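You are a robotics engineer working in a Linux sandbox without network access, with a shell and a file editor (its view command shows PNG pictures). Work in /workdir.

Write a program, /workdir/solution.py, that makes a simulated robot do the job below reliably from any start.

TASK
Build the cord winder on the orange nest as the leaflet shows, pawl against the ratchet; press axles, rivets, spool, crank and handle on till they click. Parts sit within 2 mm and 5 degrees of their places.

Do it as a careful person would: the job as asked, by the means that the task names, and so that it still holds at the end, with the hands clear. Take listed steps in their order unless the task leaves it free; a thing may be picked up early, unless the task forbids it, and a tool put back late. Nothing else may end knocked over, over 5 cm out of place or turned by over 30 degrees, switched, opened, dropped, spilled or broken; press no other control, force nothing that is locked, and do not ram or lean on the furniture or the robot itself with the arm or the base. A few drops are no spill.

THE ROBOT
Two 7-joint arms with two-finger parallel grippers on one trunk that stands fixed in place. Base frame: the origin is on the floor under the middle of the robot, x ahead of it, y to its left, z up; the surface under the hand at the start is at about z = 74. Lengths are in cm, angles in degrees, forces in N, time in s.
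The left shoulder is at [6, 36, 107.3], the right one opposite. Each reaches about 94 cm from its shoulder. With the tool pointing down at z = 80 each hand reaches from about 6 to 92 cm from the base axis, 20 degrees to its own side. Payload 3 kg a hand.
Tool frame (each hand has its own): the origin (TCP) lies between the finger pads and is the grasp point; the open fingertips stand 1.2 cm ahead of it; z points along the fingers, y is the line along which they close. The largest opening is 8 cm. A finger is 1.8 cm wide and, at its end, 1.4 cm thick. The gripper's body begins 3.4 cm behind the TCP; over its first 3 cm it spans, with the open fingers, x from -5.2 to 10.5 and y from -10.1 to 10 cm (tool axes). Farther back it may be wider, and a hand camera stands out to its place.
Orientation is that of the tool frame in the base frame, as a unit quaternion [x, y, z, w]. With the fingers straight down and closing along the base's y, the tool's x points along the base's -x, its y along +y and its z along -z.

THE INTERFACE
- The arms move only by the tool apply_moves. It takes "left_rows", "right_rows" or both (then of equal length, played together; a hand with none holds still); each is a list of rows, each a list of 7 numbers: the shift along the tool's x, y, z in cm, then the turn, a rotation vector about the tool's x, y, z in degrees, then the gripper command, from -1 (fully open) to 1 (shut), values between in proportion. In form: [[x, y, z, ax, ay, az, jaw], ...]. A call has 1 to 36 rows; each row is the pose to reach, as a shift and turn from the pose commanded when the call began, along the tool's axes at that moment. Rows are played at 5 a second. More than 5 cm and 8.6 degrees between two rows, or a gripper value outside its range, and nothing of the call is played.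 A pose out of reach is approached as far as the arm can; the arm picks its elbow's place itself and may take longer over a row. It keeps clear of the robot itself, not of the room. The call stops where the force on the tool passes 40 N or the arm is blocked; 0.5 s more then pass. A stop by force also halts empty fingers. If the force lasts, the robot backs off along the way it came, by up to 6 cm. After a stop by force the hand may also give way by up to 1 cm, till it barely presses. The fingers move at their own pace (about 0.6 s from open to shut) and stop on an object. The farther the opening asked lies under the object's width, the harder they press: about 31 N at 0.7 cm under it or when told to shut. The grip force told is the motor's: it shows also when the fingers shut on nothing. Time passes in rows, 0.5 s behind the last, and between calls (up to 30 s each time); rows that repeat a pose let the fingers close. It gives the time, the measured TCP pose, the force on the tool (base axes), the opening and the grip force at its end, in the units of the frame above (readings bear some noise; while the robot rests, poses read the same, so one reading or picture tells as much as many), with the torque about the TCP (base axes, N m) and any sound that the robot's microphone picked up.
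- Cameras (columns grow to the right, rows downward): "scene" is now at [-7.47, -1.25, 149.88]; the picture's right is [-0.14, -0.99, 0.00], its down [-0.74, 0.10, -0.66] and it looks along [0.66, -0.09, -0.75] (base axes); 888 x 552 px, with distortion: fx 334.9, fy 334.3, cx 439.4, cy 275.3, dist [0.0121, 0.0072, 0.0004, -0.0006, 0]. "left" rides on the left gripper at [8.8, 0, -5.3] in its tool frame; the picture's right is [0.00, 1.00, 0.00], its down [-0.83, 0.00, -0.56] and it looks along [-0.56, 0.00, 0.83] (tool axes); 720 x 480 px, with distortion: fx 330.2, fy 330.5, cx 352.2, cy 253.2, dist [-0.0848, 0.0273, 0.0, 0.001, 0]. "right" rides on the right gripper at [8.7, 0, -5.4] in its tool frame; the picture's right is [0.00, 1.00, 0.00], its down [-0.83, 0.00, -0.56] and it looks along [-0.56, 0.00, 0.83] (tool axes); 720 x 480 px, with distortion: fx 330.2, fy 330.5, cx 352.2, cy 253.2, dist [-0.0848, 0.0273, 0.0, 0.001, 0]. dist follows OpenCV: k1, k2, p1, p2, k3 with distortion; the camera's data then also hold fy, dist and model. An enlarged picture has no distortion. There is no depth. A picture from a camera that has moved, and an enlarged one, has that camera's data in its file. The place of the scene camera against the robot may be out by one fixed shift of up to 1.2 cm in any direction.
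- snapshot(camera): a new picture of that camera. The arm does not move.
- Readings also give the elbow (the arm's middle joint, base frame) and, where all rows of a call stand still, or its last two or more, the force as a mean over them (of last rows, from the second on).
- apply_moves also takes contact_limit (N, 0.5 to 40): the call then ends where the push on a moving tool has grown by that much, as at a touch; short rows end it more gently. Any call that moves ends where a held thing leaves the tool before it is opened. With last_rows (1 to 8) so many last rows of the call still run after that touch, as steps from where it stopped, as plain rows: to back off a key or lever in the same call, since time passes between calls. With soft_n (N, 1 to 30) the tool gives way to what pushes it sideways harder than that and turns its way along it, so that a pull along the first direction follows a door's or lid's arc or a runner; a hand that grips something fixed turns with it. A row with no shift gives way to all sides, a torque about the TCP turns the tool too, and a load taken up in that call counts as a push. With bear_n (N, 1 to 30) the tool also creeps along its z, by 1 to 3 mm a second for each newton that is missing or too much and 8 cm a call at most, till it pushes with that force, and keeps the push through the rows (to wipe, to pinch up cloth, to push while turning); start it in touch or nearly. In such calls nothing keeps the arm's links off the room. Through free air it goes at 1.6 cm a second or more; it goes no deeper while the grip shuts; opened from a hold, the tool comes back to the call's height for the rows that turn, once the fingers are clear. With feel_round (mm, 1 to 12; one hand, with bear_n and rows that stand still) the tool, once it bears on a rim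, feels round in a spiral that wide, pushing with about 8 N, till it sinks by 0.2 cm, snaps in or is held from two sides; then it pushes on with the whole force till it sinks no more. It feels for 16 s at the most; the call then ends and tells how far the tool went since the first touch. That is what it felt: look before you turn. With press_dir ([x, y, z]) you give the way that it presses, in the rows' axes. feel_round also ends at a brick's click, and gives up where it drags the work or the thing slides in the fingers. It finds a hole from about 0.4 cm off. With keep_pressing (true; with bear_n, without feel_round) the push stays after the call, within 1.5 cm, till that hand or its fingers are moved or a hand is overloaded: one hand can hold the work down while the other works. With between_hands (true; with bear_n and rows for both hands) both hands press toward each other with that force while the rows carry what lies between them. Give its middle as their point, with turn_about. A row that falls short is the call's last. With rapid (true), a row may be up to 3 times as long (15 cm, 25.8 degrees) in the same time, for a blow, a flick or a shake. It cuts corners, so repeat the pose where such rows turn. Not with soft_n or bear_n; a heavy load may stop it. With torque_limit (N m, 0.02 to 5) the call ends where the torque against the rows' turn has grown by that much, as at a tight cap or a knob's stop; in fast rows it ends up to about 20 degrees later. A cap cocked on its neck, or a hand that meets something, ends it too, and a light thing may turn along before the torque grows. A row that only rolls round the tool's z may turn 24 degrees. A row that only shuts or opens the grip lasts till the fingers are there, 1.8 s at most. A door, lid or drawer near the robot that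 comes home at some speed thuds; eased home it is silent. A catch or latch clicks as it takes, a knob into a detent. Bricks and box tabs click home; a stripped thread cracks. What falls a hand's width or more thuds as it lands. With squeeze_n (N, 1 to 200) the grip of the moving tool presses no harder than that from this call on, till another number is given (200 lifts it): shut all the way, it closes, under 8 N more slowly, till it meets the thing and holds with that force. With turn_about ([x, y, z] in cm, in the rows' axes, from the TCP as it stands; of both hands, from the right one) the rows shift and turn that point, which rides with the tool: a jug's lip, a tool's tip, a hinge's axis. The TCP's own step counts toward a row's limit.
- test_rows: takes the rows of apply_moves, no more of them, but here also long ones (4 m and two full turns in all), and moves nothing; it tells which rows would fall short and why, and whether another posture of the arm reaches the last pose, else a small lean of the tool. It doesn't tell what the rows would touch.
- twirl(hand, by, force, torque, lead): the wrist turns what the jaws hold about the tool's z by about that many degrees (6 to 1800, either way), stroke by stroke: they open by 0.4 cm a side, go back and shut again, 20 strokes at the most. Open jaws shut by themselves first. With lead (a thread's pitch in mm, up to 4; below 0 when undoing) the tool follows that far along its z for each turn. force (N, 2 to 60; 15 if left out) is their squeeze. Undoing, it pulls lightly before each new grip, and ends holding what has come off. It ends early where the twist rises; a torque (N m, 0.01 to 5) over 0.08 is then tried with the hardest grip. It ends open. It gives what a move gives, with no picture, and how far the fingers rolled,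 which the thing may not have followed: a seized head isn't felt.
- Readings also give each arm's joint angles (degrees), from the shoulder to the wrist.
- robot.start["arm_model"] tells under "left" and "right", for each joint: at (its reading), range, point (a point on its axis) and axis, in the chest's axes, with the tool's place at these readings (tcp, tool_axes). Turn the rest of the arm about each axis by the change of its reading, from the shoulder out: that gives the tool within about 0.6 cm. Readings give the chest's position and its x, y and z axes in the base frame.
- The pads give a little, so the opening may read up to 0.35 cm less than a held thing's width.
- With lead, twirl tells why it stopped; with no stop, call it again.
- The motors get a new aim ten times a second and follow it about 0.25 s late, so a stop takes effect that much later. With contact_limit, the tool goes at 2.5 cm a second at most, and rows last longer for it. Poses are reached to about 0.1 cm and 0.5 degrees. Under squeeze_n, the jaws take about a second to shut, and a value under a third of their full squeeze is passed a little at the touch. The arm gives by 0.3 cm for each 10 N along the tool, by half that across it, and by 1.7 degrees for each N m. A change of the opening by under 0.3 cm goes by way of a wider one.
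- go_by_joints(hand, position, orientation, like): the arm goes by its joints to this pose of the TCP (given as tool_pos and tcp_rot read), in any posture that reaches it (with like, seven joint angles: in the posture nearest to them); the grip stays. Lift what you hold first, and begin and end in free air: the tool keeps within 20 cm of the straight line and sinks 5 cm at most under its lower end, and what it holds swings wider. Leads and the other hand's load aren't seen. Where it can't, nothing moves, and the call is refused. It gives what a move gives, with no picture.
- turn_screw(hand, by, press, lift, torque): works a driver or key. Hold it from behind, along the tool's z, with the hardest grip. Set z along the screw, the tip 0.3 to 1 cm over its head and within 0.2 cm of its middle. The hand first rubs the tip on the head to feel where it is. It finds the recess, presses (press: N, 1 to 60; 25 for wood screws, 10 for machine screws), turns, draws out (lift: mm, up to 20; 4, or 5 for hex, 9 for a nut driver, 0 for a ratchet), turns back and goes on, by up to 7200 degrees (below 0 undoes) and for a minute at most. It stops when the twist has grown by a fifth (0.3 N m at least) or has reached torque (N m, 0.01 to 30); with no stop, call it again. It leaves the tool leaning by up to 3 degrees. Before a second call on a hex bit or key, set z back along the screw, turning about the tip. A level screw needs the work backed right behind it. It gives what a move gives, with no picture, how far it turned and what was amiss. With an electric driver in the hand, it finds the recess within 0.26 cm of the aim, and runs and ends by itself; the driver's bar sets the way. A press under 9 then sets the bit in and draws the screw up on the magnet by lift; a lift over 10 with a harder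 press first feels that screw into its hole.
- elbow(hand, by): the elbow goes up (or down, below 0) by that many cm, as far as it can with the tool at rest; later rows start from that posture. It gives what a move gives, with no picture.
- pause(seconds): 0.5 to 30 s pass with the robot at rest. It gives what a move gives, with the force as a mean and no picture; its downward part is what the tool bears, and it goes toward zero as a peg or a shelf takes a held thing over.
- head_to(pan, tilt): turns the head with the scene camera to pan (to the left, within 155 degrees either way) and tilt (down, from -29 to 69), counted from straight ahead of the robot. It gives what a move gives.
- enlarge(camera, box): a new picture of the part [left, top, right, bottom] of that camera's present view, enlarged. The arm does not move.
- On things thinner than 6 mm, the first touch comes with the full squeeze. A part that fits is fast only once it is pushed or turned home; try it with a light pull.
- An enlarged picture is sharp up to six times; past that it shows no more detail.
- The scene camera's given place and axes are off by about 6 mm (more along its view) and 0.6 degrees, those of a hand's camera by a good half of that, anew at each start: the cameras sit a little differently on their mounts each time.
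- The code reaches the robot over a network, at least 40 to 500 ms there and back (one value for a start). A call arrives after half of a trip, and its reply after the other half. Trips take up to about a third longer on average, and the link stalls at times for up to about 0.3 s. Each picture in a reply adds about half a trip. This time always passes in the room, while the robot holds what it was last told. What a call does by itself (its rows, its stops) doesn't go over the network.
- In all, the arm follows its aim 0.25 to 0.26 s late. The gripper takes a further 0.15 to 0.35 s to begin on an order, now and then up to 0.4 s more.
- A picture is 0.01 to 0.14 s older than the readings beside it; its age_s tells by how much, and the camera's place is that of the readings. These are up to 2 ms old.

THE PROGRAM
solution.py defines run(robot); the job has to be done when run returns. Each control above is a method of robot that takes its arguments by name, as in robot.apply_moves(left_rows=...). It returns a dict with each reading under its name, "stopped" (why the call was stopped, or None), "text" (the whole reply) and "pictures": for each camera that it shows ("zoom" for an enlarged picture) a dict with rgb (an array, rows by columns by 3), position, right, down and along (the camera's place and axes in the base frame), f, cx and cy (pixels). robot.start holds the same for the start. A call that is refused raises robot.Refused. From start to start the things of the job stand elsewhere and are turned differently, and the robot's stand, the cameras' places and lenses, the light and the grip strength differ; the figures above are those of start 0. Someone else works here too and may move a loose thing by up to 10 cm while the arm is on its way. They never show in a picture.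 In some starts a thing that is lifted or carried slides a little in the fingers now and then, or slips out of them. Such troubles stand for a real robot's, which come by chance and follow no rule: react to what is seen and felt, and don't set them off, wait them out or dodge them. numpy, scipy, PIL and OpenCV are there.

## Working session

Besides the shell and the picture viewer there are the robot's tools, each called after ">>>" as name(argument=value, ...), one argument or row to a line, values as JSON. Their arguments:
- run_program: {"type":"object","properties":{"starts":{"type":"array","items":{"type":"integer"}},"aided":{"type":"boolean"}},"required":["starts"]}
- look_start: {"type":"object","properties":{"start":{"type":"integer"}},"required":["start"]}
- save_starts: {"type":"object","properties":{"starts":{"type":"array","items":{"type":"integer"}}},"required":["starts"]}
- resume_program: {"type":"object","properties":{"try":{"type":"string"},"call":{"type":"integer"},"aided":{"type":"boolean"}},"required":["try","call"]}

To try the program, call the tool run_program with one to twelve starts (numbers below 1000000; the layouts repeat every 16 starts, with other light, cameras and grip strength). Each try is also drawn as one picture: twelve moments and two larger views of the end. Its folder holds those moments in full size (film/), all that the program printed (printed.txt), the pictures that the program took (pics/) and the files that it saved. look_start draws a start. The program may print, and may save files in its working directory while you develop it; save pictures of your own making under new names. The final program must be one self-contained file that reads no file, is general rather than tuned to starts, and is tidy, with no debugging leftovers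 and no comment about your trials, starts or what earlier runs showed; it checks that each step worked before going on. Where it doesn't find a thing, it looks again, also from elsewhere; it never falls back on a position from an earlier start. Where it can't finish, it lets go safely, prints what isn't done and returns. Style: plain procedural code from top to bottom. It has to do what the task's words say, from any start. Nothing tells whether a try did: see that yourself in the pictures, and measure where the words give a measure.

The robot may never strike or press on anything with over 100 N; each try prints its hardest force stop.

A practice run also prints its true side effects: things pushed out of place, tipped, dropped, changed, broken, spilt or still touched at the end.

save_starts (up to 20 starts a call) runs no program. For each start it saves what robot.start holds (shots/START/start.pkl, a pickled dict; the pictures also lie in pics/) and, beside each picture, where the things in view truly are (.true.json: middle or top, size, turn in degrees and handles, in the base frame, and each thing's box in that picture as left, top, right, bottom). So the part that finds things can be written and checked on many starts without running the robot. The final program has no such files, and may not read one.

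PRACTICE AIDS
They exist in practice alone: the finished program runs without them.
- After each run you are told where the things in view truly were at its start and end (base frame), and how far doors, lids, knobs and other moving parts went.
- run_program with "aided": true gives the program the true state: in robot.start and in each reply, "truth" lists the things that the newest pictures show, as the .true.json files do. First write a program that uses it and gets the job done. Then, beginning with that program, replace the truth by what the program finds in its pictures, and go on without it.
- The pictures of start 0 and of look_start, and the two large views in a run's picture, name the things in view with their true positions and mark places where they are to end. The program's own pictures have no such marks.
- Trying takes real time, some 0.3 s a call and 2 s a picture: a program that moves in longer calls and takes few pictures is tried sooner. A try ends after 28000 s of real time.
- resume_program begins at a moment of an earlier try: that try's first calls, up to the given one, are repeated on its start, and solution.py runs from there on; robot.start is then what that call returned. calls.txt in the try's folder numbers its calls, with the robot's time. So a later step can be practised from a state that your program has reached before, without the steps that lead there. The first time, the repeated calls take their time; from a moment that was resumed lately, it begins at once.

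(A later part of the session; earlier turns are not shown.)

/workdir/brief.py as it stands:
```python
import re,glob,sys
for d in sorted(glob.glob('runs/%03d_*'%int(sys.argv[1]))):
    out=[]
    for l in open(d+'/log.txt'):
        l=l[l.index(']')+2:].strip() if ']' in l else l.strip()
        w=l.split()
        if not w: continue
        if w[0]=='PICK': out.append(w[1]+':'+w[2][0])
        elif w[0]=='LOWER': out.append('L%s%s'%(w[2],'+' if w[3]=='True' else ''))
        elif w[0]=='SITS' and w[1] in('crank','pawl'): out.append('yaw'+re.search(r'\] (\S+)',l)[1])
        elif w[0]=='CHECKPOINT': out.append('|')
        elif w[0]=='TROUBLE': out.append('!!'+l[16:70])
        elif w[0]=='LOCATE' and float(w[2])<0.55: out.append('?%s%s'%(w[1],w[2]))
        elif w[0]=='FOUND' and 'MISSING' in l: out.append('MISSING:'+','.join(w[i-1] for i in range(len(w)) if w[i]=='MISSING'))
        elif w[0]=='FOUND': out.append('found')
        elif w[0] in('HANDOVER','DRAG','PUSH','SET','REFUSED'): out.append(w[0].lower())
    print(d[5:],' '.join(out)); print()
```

>>> run_program(
  starts=[89,87,105,103,84,90],
  aided=true,
)

```text
start 89: the program ran to its end; ended at 2783 s after 1563 calls; force stops 0; side effects: none; picture: runs/030_start89/film.png
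truly, at the start (base frame, cm): white gear case middle [81.0, 1.5, 75.7], turned -90.0 degrees; clear gear cover middle [80.2, -16.2, 75.3], turned -88.0 degrees; blue drive gear middle [68.2, -22.4, 77.0], turned -88.0 degrees; green idler gear middle [53.1, -23.2, 74.6], turned -80.0 degrees; yellow ratchet gear middle [64.9, -4.0, 77.0], turned 78.0 degrees; long black pawl middle [67.9, 13.1, 75.9], turned 170.0 degrees; brass spacer middle [69.9, -10.2, 74.4], turned -130.0 degrees; brass spacer middle [73.9, -5.2, 74.4], turned -148.0 degrees; steel axle middle [77.3, 14.8, 75.7], turned 91.0 degrees; steel axle middle [43.0, 6.7, 75.7], turned 41.0 degrees; steel axle middle [67.4, 3.2, 74.4], turned 0.0 degrees; steel axle middle [73.8, -8.5, 75.7], turned 128.0 degrees; black push rivet middle [55.7, 27.3, 74.9], turned 152.0 degrees; black push rivet middle [52.1, 12.4, 74.9], turned 113.0 degrees; black push rivet middle [61.0, 2.2, 74.9], turned -166.0 degrees; black push rivet middle [79.8, 18.1, 74.9], turned -100.0 degrees
truly, at the end (base frame, cm): white gear case middle [63.9, -8.5, 76.9], turned -89.0 degrees; clear gear cover middle [63.9, -8.5, 77.6], turned -89.0 degrees; blue drive gear middle [63.7, -4.1, 78.2], turned -41.0 degrees; green idler gear middle [63.8, -7.3, 77.0], turned -30.0 degrees; yellow ratchet gear middle [63.9, -10.4, 78.2], turned 88.0 degrees; long black pawl middle [64.0, -12.7, 77.0], turned -89.0 degrees; brass spacer middle [63.8, -7.3, 78.1], turned -3.0 degrees; brass spacer middle [63.1, -13.1, 78.1], turned 122.0 degrees; steel axle middle [63.2, -13.2, 77.3], turned 64.0 degrees; steel axle middle [63.9, -10.4, 77.3], turned 28.0 degrees; steel axle middle [63.8, -4.1, 77.3], turned 76.0 degrees; steel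 axle middle [63.9, -7.3, 77.3], turned 110.0 degrees; black push rivet middle [62.1, -15.6, 78.9], turned 2.0 degrees; black push rivet middle [65.9, -15.5, 78.9], turned 100.0 degrees; black push rivet middle [65.7, -1.5, 78.9], turned 136.0 degrees; black push rivet middle [61.9, -1.6, 78.9], turned -85.0 degrees
ALL DONE

start 87: the program ran to its end; ended at 2375 s after 1623 calls; force stops 0; side effects: none; picture: runs/030_start87/film.png
truly, at the start (base frame, cm): white gear case middle [76.5, 8.7, 75.7], turned -87.0 degrees; clear gear cover middle [74.4, -22.1, 75.3], turned -99.0 degrees; blue drive gear middle [57.8, -39.1, 77.0], turned -48.0 degrees; green idler gear middle [59.2, -13.8, 75.8], turned -84.0 degrees; yellow ratchet gear middle [58.8, -6.6, 77.0], turned -3.0 degrees; long black pawl middle [61.2, 25.8, 74.7], turned 95.0 degrees; brass spacer middle [44.5, 21.4, 74.4], turned 139.0 degrees; brass spacer middle [57.3, 13.4, 75.6], turned 8.0 degrees; steel axle middle [76.6, 27.1, 75.7], turned 76.0 degrees; steel axle middle [48.1, -6.4, 75.7], turned 24.0 degrees; steel axle middle [72.2, 10.8, 74.9], turned 95.0 degrees; steel axle middle [59.0, 2.3, 75.7], turned -72.0 degrees; black push rivet middle [63.2, 4.2, 74.9], turned -37.0 degrees; black push rivet middle [52.4, -3.6, 74.9], turned 107.0 degrees; black push rivet middle [48.7, -13.9, 74.9], turned 68.0 degrees; black push rivet middle [65.3, -5.2, 74.9], turned 110.0 degrees
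truly, at the end (base frame, cm): white gear case middle [59.0, -8.5, 76.9], turned -90.0 degrees; clear gear cover middle [59.0, -8.5, 77.6], turned -90.0 degrees; blue drive gear middle [58.9, -4.0, 78.2], turned 7.0 degrees; green idler gear middle [58.9, -7.2, 77.0], turned -33.0 degrees; yellow ratchet gear middle [59.0, -10.3, 78.2], turned -90.0 degrees; long black pawl middle [59.0, -12.6, 77.1], turned -89.0 degrees; brass spacer middle [58.1, -13.1, 78.1], turned 93.0 degrees; brass spacer middle [58.9, -7.2, 78.1], turned 10.0 degrees; steel axle middle [58.2, -13.1, 77.3], turned 43.0 degrees; steel axle middle [59.0, -7.2, 77.3], turned 25.0 degrees; steel axle middle [59.0, -10.3, 77.3], turned 0.0 degrees; steel axle middle [58.9, -4.1, 77.3], turned -56.0 degrees; black push rivet middle [57.1, -1.5, 78.9], turned 5.0 degrees; black push rivet middle [57.1, -15.5, 78.9], turned 169.0 degrees; black push rivet middle [60.9, -15.5, 78.8], turned 63.0 degrees; black push rivet middle [60.9, -1.4, 78.9], turned -162.0 degrees
ALL DONE

start 105: the program ran to its end; ended at 2654 s after 1599 calls; force stops 0; side effects: none; picture: runs/030_start105/film.png
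truly, at the start (base frame, cm): white gear case middle [81.0, 1.5, 75.7], turned -90.0 degrees; clear gear cover middle [80.2, -16.2, 75.3], turned -88.0 degrees; blue drive gear middle [68.3, -22.3, 77.0], turned -88.0 degrees; green idler gear middle [53.1, -23.1, 74.6], turned -80.0 degrees; yellow ratchet gear middle [64.9, -4.0, 77.0], turned 78.0 degrees; long black pawl middle [67.9, 13.1, 75.9], turned 170.0 degrees; brass spacer middle [69.9, -10.2, 74.4], turned -130.0 degrees; brass spacer middle [73.9, -5.2, 74.4], turned -148.0 degrees; steel axle middle [77.3, 14.8, 75.7], turned 91.0 degrees; steel axle middle [43.0, 6.7, 75.7], turned 41.0 degrees; steel axle middle [67.4, 3.2, 74.4], turned 0.0 degrees; steel axle middle [73.8, -8.4, 75.7], turned 128.0 degrees; black push rivet middle [55.6, 27.4, 74.9], turned 152.0 degrees; black push rivet middle [52.1, 12.4, 74.9], turned 114.0 degrees; black push rivet middle [61.0, 2.2, 74.9], turned -166.0 degrees; black push rivet middle [79.8, 18.1, 74.9], turned -100.0 degrees
truly, at the end (base frame, cm): white gear case middle [64.0, -8.5, 76.9], turned -90.0 degrees; clear gear cover middle [64.0, -8.5, 77.6], turned -90.0 degrees; blue drive gear middle [64.0, -4.1, 78.2], turned -77.0 degrees; green idler gear middle [64.0, -7.3, 77.0], turned -34.0 degrees; yellow ratchet gear middle [64.0, -10.3, 78.2], turned 87.0 degrees; long black pawl middle [64.0, -12.7, 77.0], turned -91.0 degrees; brass spacer middle [63.2, -13.1, 78.1], turned -28.0 degrees; brass spacer middle [64.1, -7.2, 78.1], turned 119.0 degrees; steel axle middle [63.2, -13.1, 77.3], turned 47.0 degrees; steel axle middle [64.0, -4.1, 77.3], turned 72.0 degrees; steel axle middle [64.0, -7.3, 77.3], turned 124.0 degrees; black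 push rivet middle [62.1, -15.5, 78.9], turned 1.0 degrees; black push rivet middle [65.9, -15.5, 78.9], turned 57.0 degrees; black push rivet middle [65.9, -1.5, 78.9], turned -29.0 degrees; black push rivet middle [62.1, -1.5, 78.9], turned -86.0 degrees; spool of red cord middle [64.0, -10.3, 80.2], turned -117.0 degrees
ALL DONE

start 103: the program ran to its end; ended at 2353 s after 1597 calls; force stops 0; side effects: none; picture: runs/030_start103/film.png
truly, at the start (base frame, cm): white gear case middle [76.5, 8.7, 75.7], turned -87.0 degrees; clear gear cover middle [74.4, -22.1, 75.3], turned -99.0 degrees; blue drive gear middle [57.8, -39.1, 77.0], turned -48.0 degrees; green idler gear middle [59.2, -13.8, 75.8], turned -84.0 degrees; yellow ratchet gear middle [58.8, -6.6, 77.0], turned -3.0 degrees; long black pawl middle [61.2, 25.8, 74.7], turned 95.0 degrees; brass spacer middle [44.5, 21.4, 74.4], turned 139.0 degrees; brass spacer middle [57.3, 13.4, 75.6], turned 8.0 degrees; steel axle middle [76.6, 27.1, 75.7], turned 76.0 degrees; steel axle middle [48.1, -6.4, 75.7], turned 24.0 degrees; steel axle middle [72.2, 10.8, 74.9], turned 95.0 degrees; steel axle middle [59.0, 2.3, 75.7], turned -72.0 degrees; black push rivet middle [63.2, 4.2, 74.9], turned -37.0 degrees; black push rivet middle [52.4, -3.6, 74.9], turned 107.0 degrees; black push rivet middle [48.7, -13.9, 74.9], turned 68.0 degrees; black push rivet middle [65.3, -5.2, 74.9], turned 110.0 degrees
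truly, at the end (base frame, cm): white gear case middle [59.1, -8.5, 76.9], turned -90.0 degrees; clear gear cover middle [59.1, -8.5, 77.6], turned -90.0 degrees; blue drive gear middle [59.1, -4.1, 78.2], turned -19.0 degrees; green idler gear middle [59.1, -7.3, 77.0], turned -62.0 degrees; yellow ratchet gear middle [59.1, -10.3, 78.2], turned 90.0 degrees; long black pawl middle [59.1, -12.7, 77.0], turned -90.0 degrees; brass spacer middle [58.2, -13.2, 78.1], turned 92.0 degrees; brass spacer middle [59.1, -7.3, 78.1], turned 9.0 degrees; steel axle middle [58.2, -13.1, 77.3], turned 17.0 degrees; steel axle middle [59.1, -7.3, 77.3], turned 25.0 degrees; steel axle middle [59.1, -10.3, 77.3], turned -17.0 degrees; steel axle middle [59.1, -4.1, 77.3], turned -55.0 degrees; black push rivet middle [57.1, -15.5, 78.9], turned -83.0 degrees; black push rivet middle [57.2, -1.5, 78.8], turned 62.0 degrees; black push rivet middle [60.9, -15.5, 78.9], turned 64.0 degrees; black push rivet middle [61.0, -1.5, 78.8], turned -161.0 degrees
ALL DONE

start 84: the program ran to its end; ended at 2601 s after 1614 calls; force stops 0; side effects: none; picture: runs/030_start84/film.png
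truly, at the start (base frame, cm): white gear case middle [86.9, 5.6, 75.7], turned 78.0 degrees; clear gear cover middle [85.9, -17.6, 75.3], turned -88.0 degrees; blue drive gear middle [60.3, -35.6, 76.4], turned -70.0 degrees; green idler gear middle [57.8, -9.2, 74.6], turned 165.0 degrees; yellow ratchet gear middle [62.8, -18.2, 76.5], turned 16.0 degrees; long black pawl middle [71.5, 25.4, 74.7], turned 167.0 degrees; brass spacer middle [69.9, 14.6, 75.6], turned -23.0 degrees; brass spacer middle [74.0, 14.9, 75.6], turned -134.0 degrees; steel axle middle [84.4, 27.8, 75.7], turned -120.0 degrees; steel axle middle [67.0, 25.4, 74.4], turned -179.0 degrees; steel axle middle [83.0, -5.9, 75.7], turned -142.0 degrees; steel axle middle [86.4, 22.0, 75.7], turned -74.0 degrees; black push rivet middle [82.9, 22.1, 74.9], turned 13.0 degrees; black push rivet middle [58.9, 9.7, 74.9], turned -129.0 degrees; black push rivet middle [50.3, 8.7, 74.9], turned -72.0 degrees; black push rivet middle [51.0, -10.1, 74.9], turned -171.0 degrees
truly, at the end (base frame, cm): white gear case middle [69.1, -8.5, 76.9], turned -91.0 degrees; clear gear cover middle [69.1, -8.5, 77.6], turned -91.0 degrees; blue drive gear middle [69.1, -4.1, 78.3], turned -32.0 degrees; green idler gear middle [69.1, -7.3, 77.0], turned -146.0 degrees; yellow ratchet gear middle [69.1, -10.3, 78.2], turned 88.0 degrees; long black pawl middle [69.1, -12.7, 77.0], turned -89.0 degrees; brass spacer middle [69.1, -7.3, 78.1], turned -39.0 degrees; brass spacer middle [68.2, -13.1, 78.1], turned 119.0 degrees; steel axle middle [68.3, -13.1, 77.3], turned 134.0 degrees; steel axle middle [69.1, -7.3, 77.3], turned -18.0 degrees; steel axle middle [69.1, -4.1, 77.3], turned -92.0 degrees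; steel axle middle [69.1, -10.3, 77.3], turned -120.0 degrees; black push rivet middle [67.1, -15.5, 78.9], turned -180.0 degrees; black push rivet middle [71.1, -1.5, 78.9], turned -140.0 degrees; black push rivet middle [67.3, -1.5, 78.9], turned -41.0 degrees; black push rivet middle [70.9, -15.5, 78.9], turned 170.0 degrees
ALL DONE

start 90: the program ran to its end; ended at 1764 s after 1027 calls; force stops 0; side effects: none; picture: runs/030_start90/film.png
truly, at the start (base frame, cm): white gear case middle [80.9, 12.0, 75.7], turned -90.0 degrees; clear gear cover middle [79.8, -12.4, 75.3], turned 81.0 degrees; blue drive gear middle [69.4, -33.0, 75.8], turned 54.0 degrees; green idler gear middle [69.7, 7.7, 75.3], turned -80.0 degrees; yellow ratchet gear middle [64.5, -3.6, 77.0], turned -31.0 degrees; long black pawl middle [49.0, 15.9, 74.7], turned 169.0 degrees; brass spacer middle [63.1, 4.1, 75.6], turned 136.0 degrees; brass spacer middle [74.2, 7.7, 74.4], turned 117.0 degrees; steel axle middle [53.9, 8.9, 75.7], turned -173.0 degrees; steel axle middle [75.3, 35.5, 75.7], turned 60.0 degrees; steel axle middle [51.4, -0.2, 75.7], turned -152.0 degrees; steel axle middle [63.0, 14.2, 75.7], turned -150.0 degrees; black push rivet middle [55.6, 18.7, 74.9], turned 69.0 degrees; black push rivet middle [76.3, 18.1, 74.6], turned 94.0 degrees; black push rivet middle [56.2, -2.6, 74.9], turned -2.0 degrees; black push rivet middle [76.4, 28.4, 74.9], turned -162.0 degrees
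truly, at the end (base frame, cm): white gear case middle [64.0, 1.5, 76.9], turned -90.0 degrees; clear gear cover middle [79.8, -12.4, 75.3], turned 81.0 degrees; blue drive gear middle [64.0, 6.0, 78.3], turned 66.0 degrees; green idler gear middle [40.3, 0.9, 74.6], turned -114.0 degrees; yellow ratchet gear middle [64.0, -0.3, 78.3], turned -88.0 degrees; long black pawl middle [64.1, -2.7, 77.0], turned -90.0 degrees; brass spacer middle [47.0, 2.5, 74.4], turned 124.0 degrees; brass spacer middle [74.2, 7.7, 74.4], turned 117.0 degrees; steel axle middle [64.0, 2.8, 77.3], turned -174.0 degrees; steel axle middle [63.2, -3.1, 77.3], turned 42.0 degrees; steel axle middle [64.0, -0.3, 77.3], turned 178.0 degrees; steel axle middle [64.0, 5.9, 77.3], turned -178.0 degrees; black push rivet middle [55.6, 18.7, 74.9], turned 69.0 degrees; black push rivet middle [76.3, 18.1, 74.6], turned 94.0 degrees; black push rivet middle [52.4, 0.3, 74.9], turned -122.0 degrees; black push rivet middle [76.4, 28.4, 74.9], turned -162.0 degrees
raceback (most recent call last):
  File "solution.py", line 2440, in guarded
    f()
    ~^^
  File "solution.py", line 2453, in main
    install(*step)
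    ~~~~~~~^^^^^^^
  File "solution.py", line 2316, in install
    raise Trouble(next((str(trouble) for trouble in troubles[::-1] if trouble), f"the {kind} is lost or does not go in"))
<run_path>.Trouble: the pawl cannot be gripped where it lies
```

```bash
cd /workdir; python3 brief.py 30; grep -n "CHECKPOINT" runs/030_start90/log.txt | tail -4
```

```text
030_start103 found yellow:r set ?green0.18 found green:r set case:l set case:r L0.01 | axle:r L-0.04+ | axle:r L-0.03+ | axle:l handover L-0.04+ | axle:l L-0.08+ | blue:r L-0.02 | yellow:r L-0.03 | pawl:l set pawl:r L-0.03 yaw1.4 | green:r L-0.05 | yaw1.0 yaw4.8 spacer:l L-0.05 | spacer:l L-0.07 | cover:r set cover:r L0.01 | rivet:r L0.01+ | rivet:r L0.06+ | rivet:l L0.01+ | rivet:r L0.12+ | crank:r L-0.07+ yaw-0.1 | spool:r L-0.02+ | handle:r L-0.02+ |

030_start105 found yellow:r set case:l set case:r L-0.03 | axle:r handover L-0.04+ | axle:r L-0.05+ | axle:r L-0.06+ | axle:l L-0.03+ | blue:r L-0.08 | yellow:r L-0.07 | pawl:l L-0.01 yaw-0.8 | green:r L-0.05 | yaw-1.9 yaw5.8 spacer:r spacer:r set spacer:r L-0.06 | spacer:r L-0.1 | drag cover:r L-0.02 | rivet:l handover L-0.03+ | rivet:l L0.03+ | rivet:l L-0.01+ | rivet:l L0.03+ | crank:r set crank:r L-0.06+ yaw1.0 | spool:r L-0.07+ | handle:r L-0.07+ |

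030_start84 found handle:r set yellow:r set case:l set case:r L0.01 | axle:r L-0.06+ | axle:l handover L-0.24+ | axle:l L-0.02+ | axle:l L-0.01+ | blue:r L-0.04 | yellow:r L-0.08 | pawl:l set pawl:r L-0.09 yaw1.4 | green:r L-0.09 | yaw0.6 yaw5.0 spacer:l L-0.0 | spacer:l L-0.03 | drag drag drag cover:r L0.02 | rivet:l L-0.03+ | rivet:r L0.0+ | rivet:l L0.05+ | rivet:l handover L-0.07+ | crank:r L-0.04+ yaw-0.2 | spool:r L-0.05+ | handle:r L-0.08+ |

030_start87 found yellow:r set green:r set case:l set case:r L0.0 | axle:r L0.01+ | axle:r L0.02+ | axle:l handover L-0.09+ | axle:l L-0.01+ | blue:r L-0.07 | yellow:r L-0.07 | pawl:l set pawl:r L-0.06 yaw2.1 | green:r L-0.09 | yaw1.3 yaw1.8 spacer:l L-0.03 | spacer:l L-0.05 | cover:r set cover:r L0.01 | rivet:r L-0.01+ | rivet:r L0.02+ | rivet:l ?rivet0.03 found rivet:r L0.02+ | rivet:l handover L-0.01+ | crank:r L-0.06+ yaw-0.0 | spool:r L-0.05+ | handle:r L-0.06+ |

030_start89 found yellow:r set case:l set case:r L0.01 | axle:r handover L-0.03+ | axle:r L-0.02+ | axle:r L-0.05+ | axle:l L-0.0+ | blue:r L-0.06 | yellow:r L-0.11 | pawl:l L-0.04 yaw-0.1 | green:r L-0.07 | yaw0.2 yaw5.5 spacer:r L-0.02 | spacer:r L-0.05 | drag cover:r L0.02 | rivet:l handover L-0.01+ | rivet:l L0.02+ | rivet:l L0.03+ | rivet:l L-0.01+ | crank:r set crank:r L-0.05+ yaw-1.6 | spool:r L-0.04+ | handle:r L-0.1+ |

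030_start90 found spacer:l set yellow:r set case:l set case:l ?case0.26 found green:l set case:l L0.01 | axle:l L-0.04+ | axle:l L-0.19+ | axle:r L-0.06+ | axle:l L-0.16+ | blue:r L-0.04 | yellow:r L-0.05 | pawl:r L1.45 ?pawl0.5 rivet:l set ?pawl0.48 !!'the pawl cannot be gripped where it lies') !!'the pawl cannot be gripped where it lies') ?pawl0.53 !!'the pawl cannot be gripped where it lies') ?pawl0.49 !!'the pawl cannot be gripped where it lies') !!'the pawl cannot be gripped where it lies') ?pawl0.5 !!'the pawl cannot be gripped where it lies') ?pawl0.49 !!'the pawl cannot be gripped where it lies') ?pawl0.54 !!'the pawl cannot be gripped where it lies') ?pawl0.51 !!'the pawl cannot be gripped where it lies') ?pawl0.51 !!'the pawl cannot be gripped where it lies') |

678:[ 870  1094 v124] CHECKPOINT s4 call 662
763:[ 948  1210 v133] CHECKPOINT s5 call 732
851:[1031  1328 v142] CHECKPOINT s6 call 805
1057:[1295  1752 v187] CHECKPOINT crash call 1023
```

```bash
cd /workdir && sed -n 851,990p runs/030_start90/log.txt | cut -c1-230; ls runs/030_start90 | tail -40
```

```text
[1031  1328 v142] CHECKPOINT s6 call 805
[1031  1328 v142] RSS 314 cpu 174
[1032  1328 v142] travel left [42.54, 12.6, 83.76] miss [ 0.01 -0.03 -0.02] [ 37   8  -5 150 -40  17  99] w 7.98  
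[1035  1333 v143] travel left [45.28, 22.71, 83.79] miss [0.05 0.01 0.01] [ 15   6   8 155  49  10 -84] w 7.98  
[1037  1340 v144] travel left [48.83, 16.33, 85.12] miss [ 0.05  0.05 -0.  ] [  23   11    1  143    0   26 -139] w 7.98  
[1039  1343 v145] merits pawl [(0, 0.98), (3, 0.93), (100, 0.75), (87, 0.7), (163, 0.74), (3, 0.93)]
[1040  1343 v145] merits pawl [(0, 0.94), (2, 0.89), (102, 0.68), (87, 0.64), (165, 0.68), (2, 0.89)]
[1040  1343 v145] LOCATE pawl 0.86 [48.75 16.81 74.02] 0 TRUTH d [-0.02  0.04 -0.03] tilt 0.0/0 yaw 169.0/169.0
[1042  1343 v145] PICK pawl right cost 2.22 w 1.3 lean 0 tip [-0.    0.    0.75]
[1045  1343 v145] travel left [43.99, 38.01, 104.05] miss [-0.01  0.01  0.03] [ -3 -27   0 151   0  56  -3] w 7.98  
[1046  1352 v145] travel right [46.38, -10.55, 91.71] miss [ 0.    0.06 -0.01] [ 27   2   4 141   0  36  37] w 2.06  
[1047  1354 v145] travel right [48.75, 16.85, 79.44] miss [ 0.    0.04 -0.03] [50 44  0 95  0 40 62] w 2.06  
[1047  1356 v145] play right 2 {} [48.76, 16.84, 79.46] miss [ 0.01  0.03 -0.01] F [-0.6, -0.4, 1.4] w 2.65  
[1048  1358 v146] still there pawl 0.87 0.83
[1049  1358 v146] play right 1 {'contact_limit': 4.0} [48.76, 16.85, 78.95] miss [ 0.    0.01 -0.01] F [0.4, -0.2, -0.8] w 2.65  
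[1049  1359 v146] play right 1 {'contact_limit': 4.0} [48.76, 16.88, 78.45] miss [ 0.    0.05 -0.02] F [0.1, 0.3, -0.5] w 2.65  
[1049  1360 v146] play right 1 {'contact_limit': 4.0} [48.73, 16.75, 77.94] miss [-0.02 -0.05 -0.03] F [0.4, 0.1, -0.2] w 2.65  
[1050  1361 v146] play right 1 {'contact_limit': 4.0} [48.9, 16.77, 77.47] miss [ 0.14 -0.06 -0.02] F [-0.5, -0.2, -0.6] w 2.65  
[1050  1362 v146] play right 1 {'contact_limit': 4.0} [48.63, 16.76, 76.91] miss [-0.07 -0.09 -0.08] F [-1.0, 0.3, 0.3] w 2.65  
[1051  1363 v146] play right 1 {'contact_limit': 4.0} [48.71, 16.89, 76.39] miss [-0.04  0.02 -0.12] F [-0.4, -0.3, -0.2] w 2.65  
[1051  1364 v146] play right 1 {'contact_limit': 4.0} [48.74, 16.88, 75.97] miss [-0.02  0.04 -0.07] F [0.2, 0.2, 0.2] w 2.65  
[1051  1365 v146] play right 1 {'contact_limit': 4.0} [48.74, 16.87, 75.96] miss [-0.03  0.06 -0.08] F [0.5, 0.2, 0.4] w 2.65  
[1052  1366 v146] play right 1 {'contact_limit': 4.0} [48.74, 16.78, 75.97] miss [-0.03 -0.01 -0.08] F [0.0, -0.3, 0.5] w 2.65  
[1052  1367 v146] play right 2 {} [48.74, 16.78, 75.98] miss [-0.03 -0.01 -0.07] F [-0.1, 0.1, 0.6] w 1.2  
[1054  1368 v146] play right 6 {} [48.78, 16.77, 80.06] miss [ 0.01 -0.02  0.01] F [0.5, 0.2, 0.2] w 1.2  
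[1056  1370 v146] travel right [50.46, 9.67, 79.98] miss [ 0.01 -0.01 -0.  ] [ 44  38   1 106  -1  35 -42] w 1.2  
[1058  1374 v146] travel left [50.94, 22.36, 90.51] miss [0.04 0.01 0.03] [   9    3    2  143   45   36 -115] w 7.98  
[1061  1379 v148] swung [ 0.   0.   5.9  5.7  8.1  9.9 30.4] [3.32 3.32 3.31 3.31 3.3  3.29 3.17] [0.82 0.82 0.86 0.86 0.87 0.85 0.79]
[1061  1379 v148] IN HAND pawl score 0.87 moved(tool) [-0.04  -0.026 -0.048] [-0.2  8.1  2. ] TRUTH d [-0.    0.05 -0.01] tilt 8.0/3 yaw -92.2/-90.0
[1062  1379 v148] seating pawl 0.71
[1065  1379 v148] travel left [44.01, 38.05, 104.01] miss [ 0.01  0.05 -0.01] [ -3 -27   0 151   0  56  -3] w 7.98  
[1065  1384 v148] play right 1 {} [50.55, 9.39, 83.9] miss [ 0.1  -0.29 -0.08] F [0.6, -0.2, -0.6] w 1.2  
[1067  1385 v148] travel right [63.22, -3.29, 84.42] miss [ 0.05 -0.01 -0.06] [ 24  34   4 106   7  34 -60] w 1.2  
[1067  1387 v148] play right 1 {'contact_limit': 4.0} [63.19, -3.35, 83.76] miss [-0.02 -0.06 -0.  ] F [-0.5, -0.4, 0.1] w 1.2  
[1068  1388 v148] play right 1 {'contact_limit': 4.0} [63.24, -3.26, 83.05] miss [ 0.03  0.   -0.06] F [0.5, 0.0, 0.1] w 1.2  
[1068  1389 v148] play right 1 {'contact_limit': 4.0} [63.23, -3.21, 82.42] miss [ 0.05  0.06 -0.05] F [0.7, 0.2, 0.3] w 1.2  
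[1069  1390 v148] play right 1 {'contact_limit': 4.0} [63.11, -3.36, 81.79] miss [-0.05 -0.07 -0.03] F [-0.4, -0.8, -1.0] w 1.2  
[1070  1391 v148] play right 1 {'contact_limit': 4.0} [63.12, -3.21, 81.17] miss [-0.05  0.05  0.01] F [0.2, 0.0, -0.3] w 1.2  
[1070  1392 v148] play right 1 {'contact_limit': 4.0} [63.12, -3.22, 81.17] miss [-0.07  0.07  0.02] F [-0.3, 0.4, 0.0] w 1.2  
[1071  1393 v148] play right 1 {'contact_limit': 4.0} [63.12, -3.32, 81.16] miss [-0.09 -0.01  0.03] F [0.5, -0.7, 0.8] w 1.2  
[1072  1394 v148] play right 1 {'contact_limit': 4.0} [63.22, -3.33, 81.18] miss [-0.01 -0.04  0.06] F [0.3, -0.6, 0.7] w 1.2  
[1072  1395 v148]    sink 2.85 [ 0.05 -0.05] [ 0.3 -0.6  0.7] 
[1072  1395 v148] play right 3 {} [63.21, -3.34, 80.96] miss [-0.02 -0.05  0.04] F [-0.3, -0.3, -0.3] w 1.2  
[1072  1396 v148]    sink 2.63 [ 0.04 -0.06] [ 0.27 -0.07 -0.32] 
[1073  1396 v148] play right 3 {} [63.2, -3.34, 80.75] miss [-0.03 -0.05  0.03] F [0.2, 0.3, -0.4] w 1.2  
[1073  1397 v148]    sink 2.42 [ 0.03 -0.06] [ 0.35 -0.07 -0.01] 
[1074  1397 v148] play right 3 {} [63.21, -3.34, 80.57] miss [-0.02 -0.05  0.05] F [0.3, 0.0, -0.1] w 1.2  
[1074  1399 v148]    sink 2.24 [ 0.04 -0.06] [-0.11 -0.2   0.01] 
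[1075  1399 v148] play right 3 {} [63.22, -3.41, 80.34] miss [-0.01 -0.12  0.02] F [0.3, -0.2, 0.0] w 1.2  
[1075  1400 v148]    sink 2.01 [ 0.05 -0.13] [0.04 0.64 0.  ] 
[1077  1400 v148] play right 3 {} [63.22, -3.34, 80.14] miss [-0.01 -0.05  0.02] F [-0.2, 0.0, -0.3] w 1.2  
[1077  1401 v148]    sink 1.81 [ 0.05 -0.06] [ 0.18 -0.21 -0.22] 
[1078  1401 v148] play right 3 {} [63.27, -3.37, 79.96] miss [ 0.04 -0.08  0.04] F [-1.1, 0.7, 1.1] w 1.2  
[1078  1403 v148]    sink 1.63 [ 0.1  -0.09] [-0.51  0.74  1.57] 
[1080  1403 v148] play right 3 {} [63.25, -3.4, 79.83] miss [ 0.02 -0.11  0.11] F [0.8, 0.9, 2.8] w 1.2  
[1080  1404 v148]    sink 1.50 [ 0.08 -0.12] [0.61 0.23 2.82] 
[1081  1404 v148] play right 3 {} [63.27, -3.37, 79.78] miss [ 0.04 -0.08  0.26] F [-1.4, -0.3, 3.4] w 1.2  
[1081  1405 v148]    sink 1.45 [ 0.1  -0.09] [-0.9  -0.58  4.01] 
[1081  1405 v148] LOWER pawl 1.45 False
[1083  1405 v148] play right 4 {} [63.27, -3.37, 79.75] miss [ 0.05 -0.07  0.09] F [0.1, -1.0, 1.8] w 1.2  
[1086  1407 v148] play right 8 {} [63.3, -3.33, 79.62] miss [-0.03  0.03 -0.13] F [-0.6, -0.6, 2.5] w 1.2  
[1086  1409 v148] MOUNTED pawl 1.45 False
[1087  1409 v148] play right 2 {} [63.29, -3.33, 79.6] miss [-0.04  0.03 -0.15] F [-0.3, 0.0, -0.3] w 2.01  
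[1088  1410 v148] play right 7 {} [63.32, -3.83, 82.86] miss [ 0.03 -0.01 -0.21] F [0.2, 0.1, -0.2] w 2.01  
[1089  1413 v148] travel right [53.64, -20.9, 93.43] miss [ 0.   -0.03  0.  ] [ 18   2  -1 138   4  37 -33] w 2.01  
[1090  1415 v148] travel right [44.11, -37.93, 103.99] miss [ 0.11  0.07 -0.03] [ -2 -27   0 151   0  56  -3] w 2.01  
[1091  1417 v148] travel left [54.92, 19.96, 97.97] miss [ 0.04 -0.01  0.03] [ 14   1   3 131   0  46 -64] w 7.98  
[1092  1420 v148] travel left [65.72, 2.03, 91.78] miss [ 0.    0.03 -0.03] [  28   33    1   93   -1   53 -134] w 7.98  
[1095  1424 v149] travel left [59.94, 8.61, 87.58] miss [-0.04  0.    0.04] [ 23  22   3 123  16  23 -47] w 7.98  
[1097  1429 v150] travel left [57.02, -2.53, 87.59] miss [ 0.03 -0.01  0.05] [ 43  28  -5 111 -17  36  83] w 7.98  
[1100  1434 v151] merits pawl [(0, 0.72), (7, 0.67), (89, 0.64), (85, 0.49), (174, 0.68), (9, 0.42)]
[1100  1434 v151] merits pawl [(0, 0.63), (8, 0.59), (88, 0.58), (85, 0.41), (175, 0.62), (10, 0.36)]
[1100  1434 v151] LOCATE pawl 0.5 [63.3  -3.1  75.22] 0 TRUTH d [ 0.09 -0.21 -1.13] tilt 0.0/3 yaw -103.9/-90.0
[1110  1434 v151] travel left [50.55, 17.78, 95.86] miss [-0.    0.03  0.02] [ 29  -2  -5 140 -10  41  48] w 7.98  
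[1112  1444 v151] travel left [44.0, 37.99, 104.03] miss [ 0.   -0.01  0.01] [ -2 -27   0 151   0  56  -3] w 7.98  
[1113  1447 v151] travel right [47.84, -17.9, 93.71] miss [ 0.05 -0.04  0.  ] [ 23  -2   1 143 -11  40  57] w 2.01  
[1114  1450 v151] travel right [51.48, 2.21, 83.39] miss [ 0.03 -0.02 -0.02] [ 46  28  -4 117 -21  35 104] w 2.01  
[1114  1452 v151] play right 2 {} [51.48, 2.2, 83.44] miss [ 0.03 -0.03  0.03] F [-0.1, 0.6, -1.0] w 7.96  
[1117  1455 v152] travel right [51.47, -7.43, 83.47] miss [ 0.02 -0.08  0.06] [ 26  20   5 138   8   8 -21] w 7.96  
[1119  1461 v153] travel right [55.74, -2.74, 84.5] miss [-0.03 -0.05 -0.03] [  35   27   -1  116    1   35 -161] w 7.96  
[1121  1467 v154] merits rivet [(0, 0.6), (1, 0.54), (67, 0.69), (96, 0.7), (179, 0.93), (179, 0.93)]
[1122  1467 v154] merits rivet [(0, 0.53), (2, 0.51), (64, 0.66), (93, 0.66), (179, 0.89), (179, 0.89)]
[1122  1467 v154] LOCATE rivet 0.86 [56.22 -2.52 75.92] 180 TRUTH d [0.02 0.08 0.07] tilt 180.0/180 yaw -90.0/-2.0
[1123  1467 v154] PICK rivet left cost 13.98 w 0.44 lean 0 tip [ 0.   -0.    0.85]
[1125  1467 v154] travel right [49.83, -20.37, 94.29] miss [-0.03 -0.01  0.01] [ 23  -2  -4 142   0  39 -78] w 7.96  
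[1125  1472 v154] travel right [44.05, -38.05, 104.02] miss [ 0.05 -0.05 -0.  ] [ -3 -27   0 151   0  56  -3] w 7.96  
[1126  1474 v154] travel left [50.21, 17.74, 91.94] miss [ 0.07 -0.01  0.02] [ 18   2   4 141   0  36  15] w 7.98  
[1127  1477 v154] travel left [56.23, -2.47, 79.72] miss [ 0.01  0.05 -0.05] [ 36  37   0 107   0  34  23] w 7.98  
[1128  1479 v154] play left 2 {} [56.24, -2.5, 79.8] miss [0.02 0.02 0.03] F [0.9, -0.1, 0.5] w 1.83  
[1129  1481 v155] still there rivet 0.88 0.97
[1129  1481 v155] play left 1 {'contact_limit': 4.0} [56.36, -2.54, 79.35] miss [ 0.12 -0.04 -0.01] F [0.7, 0.5, 0.6] w 1.83  
[1129  1482 v155] play left 1 {'contact_limit': 4.0} [56.23, -2.62, 78.98] miss [ 0.04 -0.13  0.06] F [0.7, 0.1, -0.2] w 1.83  
[1130  1483 v155] play left 1 {'contact_limit': 4.0} [56.27, -2.5, 78.49] miss [ 0.08 -0.05  0.03] F [0.4, -0.5, 0.5] w 1.83  
[1130  1484 v155] play left 1 {'contact_limit': 4.0} [56.24, -2.54, 78.0] miss [ 0.07 -0.09 -0.01] F [0.4, -0.1, -0.3] w 1.83  
[1131  1485 v155] play left 1 {'contact_limit': 4.0} [56.25, -2.52, 77.63] miss [ 0.08 -0.08  0.05] F [0.7, 0.5, 1.1] w 1.83  
[1131  1486 v155] play left 1 {'contact_limit': 4.0} [56.16, -2.56, 77.14] miss [ 0.   -0.12  0.01] F [-0.1, 0.2, -0.1] w 1.83  
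[1131  1487 v155] play left 1 {'contact_limit': 4.0} [56.26, -2.57, 76.74] miss [ 0.08 -0.15  0.05] F [-0.2, -0.8, -0.4] w 1.83  
[1132  1488 v155] play left 1 {'contact_limit': 4.0} [56.22, -2.49, 76.27] miss [ 0.05 -0.08  0.03] F [1.1, 0.2, -0.5] w 1.83  
[1132  1488 v155] play left 2 {} [56.19, -2.51, 76.25] miss [ 0.02 -0.1   0.01] F [-0.3, -0.4, -0.9] w 0.39  
[1134  1490 v155] play left 6 {} [56.3, -2.4, 80.26] miss [0.13 0.01 0.02] F [-0.1, -0.5, 0.3] w 0.39  
[1136  1492 v155] travel left [50.9, 9.92, 80.25] miss [ 0.   -0.01 -0.  ] [ 29  23   0 132   0  23 -59] w 0.39  
[1138  1495 v155] travel right [50.91, -2.55, 90.6] miss [ 0.01 -0.    0.02] [ 27  13   7 131  46  27 -95] w 7.96  
[1140  1499 v157] swung [0.  0.  0.7 0.7 0.7 0.7 0.8] [1.73 1.73 1.72 1.72 1.72 1.72 1.72] [0.97 0.97 0.97 0.97 0.97 0.97 0.97]
[1140  1499 v157] IN HAND rivet score 0.92 moved(tool) [ 0.044  0.    -0.015] [0. 0. 0.] TRUTH d [ 0.02  0.02 -0.  ] tilt 179.8/179 yaw -164.9/-77.0
[1140  1499 v157] SET DOWN rivet 12.97 [52.4  0.3 76.3]
[1143  1499 v157] travel right [43.98, -38.1, 104.0] miss [-0.02 -0.1  -0.02] [ -4 -27   0 151   0  56  -3] w 7.96  
[1144  1504 v157] travel left [52.37, 0.29, 78.61] miss [ 0.02 -0.01 -0.04] [ 36  33   0 119  -3  26 -94] w 0.39  
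[1145  1506 v157] play left 1 {'contact_limit': 4.0} [52.46, 0.29, 77.85] miss [ 0.1  -0.   -0.06] F [-1.1, -1.0, 0.2] w 0.39  
[1145  1507 v157] play left 1 {'contact_limit': 4.0} [52.41, 0.31, 77.2] miss [ 0.09  0.01 -0.03] F [0.3, -0.8, -0.8] w 0.39  
[1146  1508 v157] play left 1 {'contact_limit': 4.0} [52.28, 0.34, 76.5] miss [-0.02  0.05 -0.03] F [0.5, -0.6, -0.4] w 0.39  
[1147  1509 v157] play left 1 {'contact_limit': 2} [52.36, 0.38, 76.37] miss [ 0.06  0.05 -0.03] F [0.2, 0.7, -0.2] w 0.39  
[1147  1510 v157] play left 1 {'contact_limit': 2} [52.25, 0.36, 76.39] miss [-0.06  0.07  0.07] F [-0.1, -0.5, -1.2] w 0.39  
[1148  1511 v157] play left 1 {'contact_limit': 2} [52.35, 0.34, 76.24] miss [-0.01  0.08  0.04] F [0.2, -0.8, 2.0] w 0.39 stopped in row 1 (left hand): the force on the tool changed by as much as was asked; the commanded pose now
[1149  1512 v157] play left 2 {} [52.34, 0.34, 76.14] miss [-0.01  0.   -0.1 ] F [-0.8, 0.0, 0.1] w 1.47  
[1149  1514 v157] play left 7 {} [52.2, 0.32, 79.59] miss [-0.04 -0.01 -0.05] F [-0.3, 1.1, -0.3] w 1.47  
[1150  1516 v157] travel left [65.71, 2.04, 91.76] miss [-0.01  0.04 -0.05] [  28   33    1   93    0   53 -134] w 1.47  
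[1151  1518 v157] play left 2 {} [65.7, 2.02, 91.8] miss [-0.02  0.02 -0.01] F [-0.3, 0.8, -0.1] w 7.98  
[1154  1521 v158] travel left [59.97, 8.65, 87.61] miss [-0.01  0.04  0.07] [ 22  22   4 123  15  23 -47] w 7.98  
[1156  1526 v159] travel left [57.0, -2.5, 87.54] miss [ 0.01  0.02 -0.  ] [ 43  28  -4 110 -17  37  83] w 7.98  
[1158  1531 v160] merits pawl [(0, 0.72), (7, 0.67), (86, 0.51), (90, 0.56), (173, 0.64), (7, 0.65)]
[1159  1531 v160] merits pawl [(0, 0.64), (7, 0.58), (89, 0.43), (87, 0.51), (171, 0.57), (7, 0.57)]
[1159  1531 v160] LOCATE pawl 0.48 [63.29 -3.09 75.22] 0 TRUTH d [ 0.09 -0.22 -1.13] tilt 0.0/3 yaw -104.7/-90.0
[1160  1531 v160] TROUBLE Trouble('the pawl cannot be gripped where it lies') 
[1163  1536 v160] play left 8 {} [56.93, -2.58, 92.69] miss [-0.08 -0.09  0.14] F [-0.2, -0.3, 0.1] w 7.98  
[1165  1538 v160] travel left [65.7, 2.0, 91.84] miss [-0.02  0.    0.03] [  28   33    1   93   -1   53 -134] w 7.98  
[1167  1546 v161] travel left [59.97, 8.61, 87.53] miss [-0.01  0.   -0.01] [ 22  22   4 123  16  23 -48] w 7.98  
[1170  1550 v162] travel left [56.98, -2.48, 87.49] miss [-0.01  0.04 -0.05] [ 43  28  -5 111 -17  36  83] w 7.98  
[1172  1556 v163] merits pawl [(0, 0.73), (3, 0.61), (83, 0.59), (87, 0.61), (167, 0.6), (7, 0.64)]
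[1172  1556 v163] merits pawl [(0, 0.64), (1, 0.51), (83, 0.48), (87, 0.55), (168, 0.52), (9, 0.59)]
[1172  1556 v163] LOCATE pawl 0.55 [63.33 -3.08 75.22] 0 TRUTH d [ 0.12 -0.2  -1.13] tilt 0.0/3 yaw -103.8/-90.0
[1174  1556 v163] TROUBLE Trouble('the pawl cannot be gripped where it lies') 
[1176  1560 v163] play left 8 {} [57.0, -2.59, 92.55] miss [ 0.02 -0.11  0.05] F [0.4, 0.4, -0.2] w 7.98  
[1180  1562 v163] travel left [65.79, 1.99, 91.85] miss [ 0.07 -0.01  0.04] [  27   33    2   93   -1   53 -134] w 7.98  
[1183  1570 v164] travel left [59.96, 8.58, 87.56] miss [-0.02 -0.03  0.02] [ 24  22   2 123  17  23 -48] w 7.98  
[1186  1575 v165] travel left [57.06, -2.51, 87.52] miss [ 0.07  0.01 -0.02] [ 42  28  -4 111 -18  36  84] w 7.98  
[1188  1580 v166] merits pawl [(0, 0.72), (7, 0.63), (83, 0.61), (90, 0.56), (175, 0.63), (7, 0.63)]
[1188  1580 v166] merits pawl [(0, 0.62), (6, 0.58), (83, 0.53), (89, 0.49), (175, 0.55), (6, 0.57)]
[1188  1580 v166] LOCATE pawl 0.53 [63.28 -3.09 75.22] 0 TRUTH d [ 0.07 -0.21 -1.13] tilt 0.0/3 yaw -103.8/-90.0
[1190  1580 v166] TROUBLE Trouble('the pawl cannot be gripped where it lies') 
[1192  1585 v166] play left 8 {} [56.96, -2.55, 92.54] miss [-0.09 -0.03  0.  ] F [0.5, 0.0, 0.2] w 7.98  
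o145_near_pawl.pkl
o148_hand_pawl.jpg
o148_hand_pawl.pkl
o151_near_pawl.jpg
o151_near_pawl.pkl
o154_near_rivet.jpg
o154_near_rivet.pkl
o157_hand_rivet.jpg
o157_hand_rivet.pkl
o160_near_pawl.jpg
o160_near_pawl.pkl
o163_near_pawl.jpg
o163_near_pawl.pkl
o166_near_pawl.jpg
o166_near_pawl.pkl
o169_near_pawl.jpg
o169_near_pawl.pkl
o172_near_pawl.jpg
o172_near_pawl.pkl
o175_near_pawl.jpg
o175_near_pawl.pkl
o178_near_pawl.jpg
o178_near_pawl.pkl
o181_near_pawl.jpg
o181_near_pawl.pkl
o184_near_pawl.jpg
o184_near_pawl.pkl
o187_near_pawl.jpg
o187_near_pawl.pkl
pics
printed.txt
s0.pkl
s1.pkl
s2.pkl
s3.pkl
s4.pkl
s5.pkl
s6.pkl
solution.py
views.pkl
```

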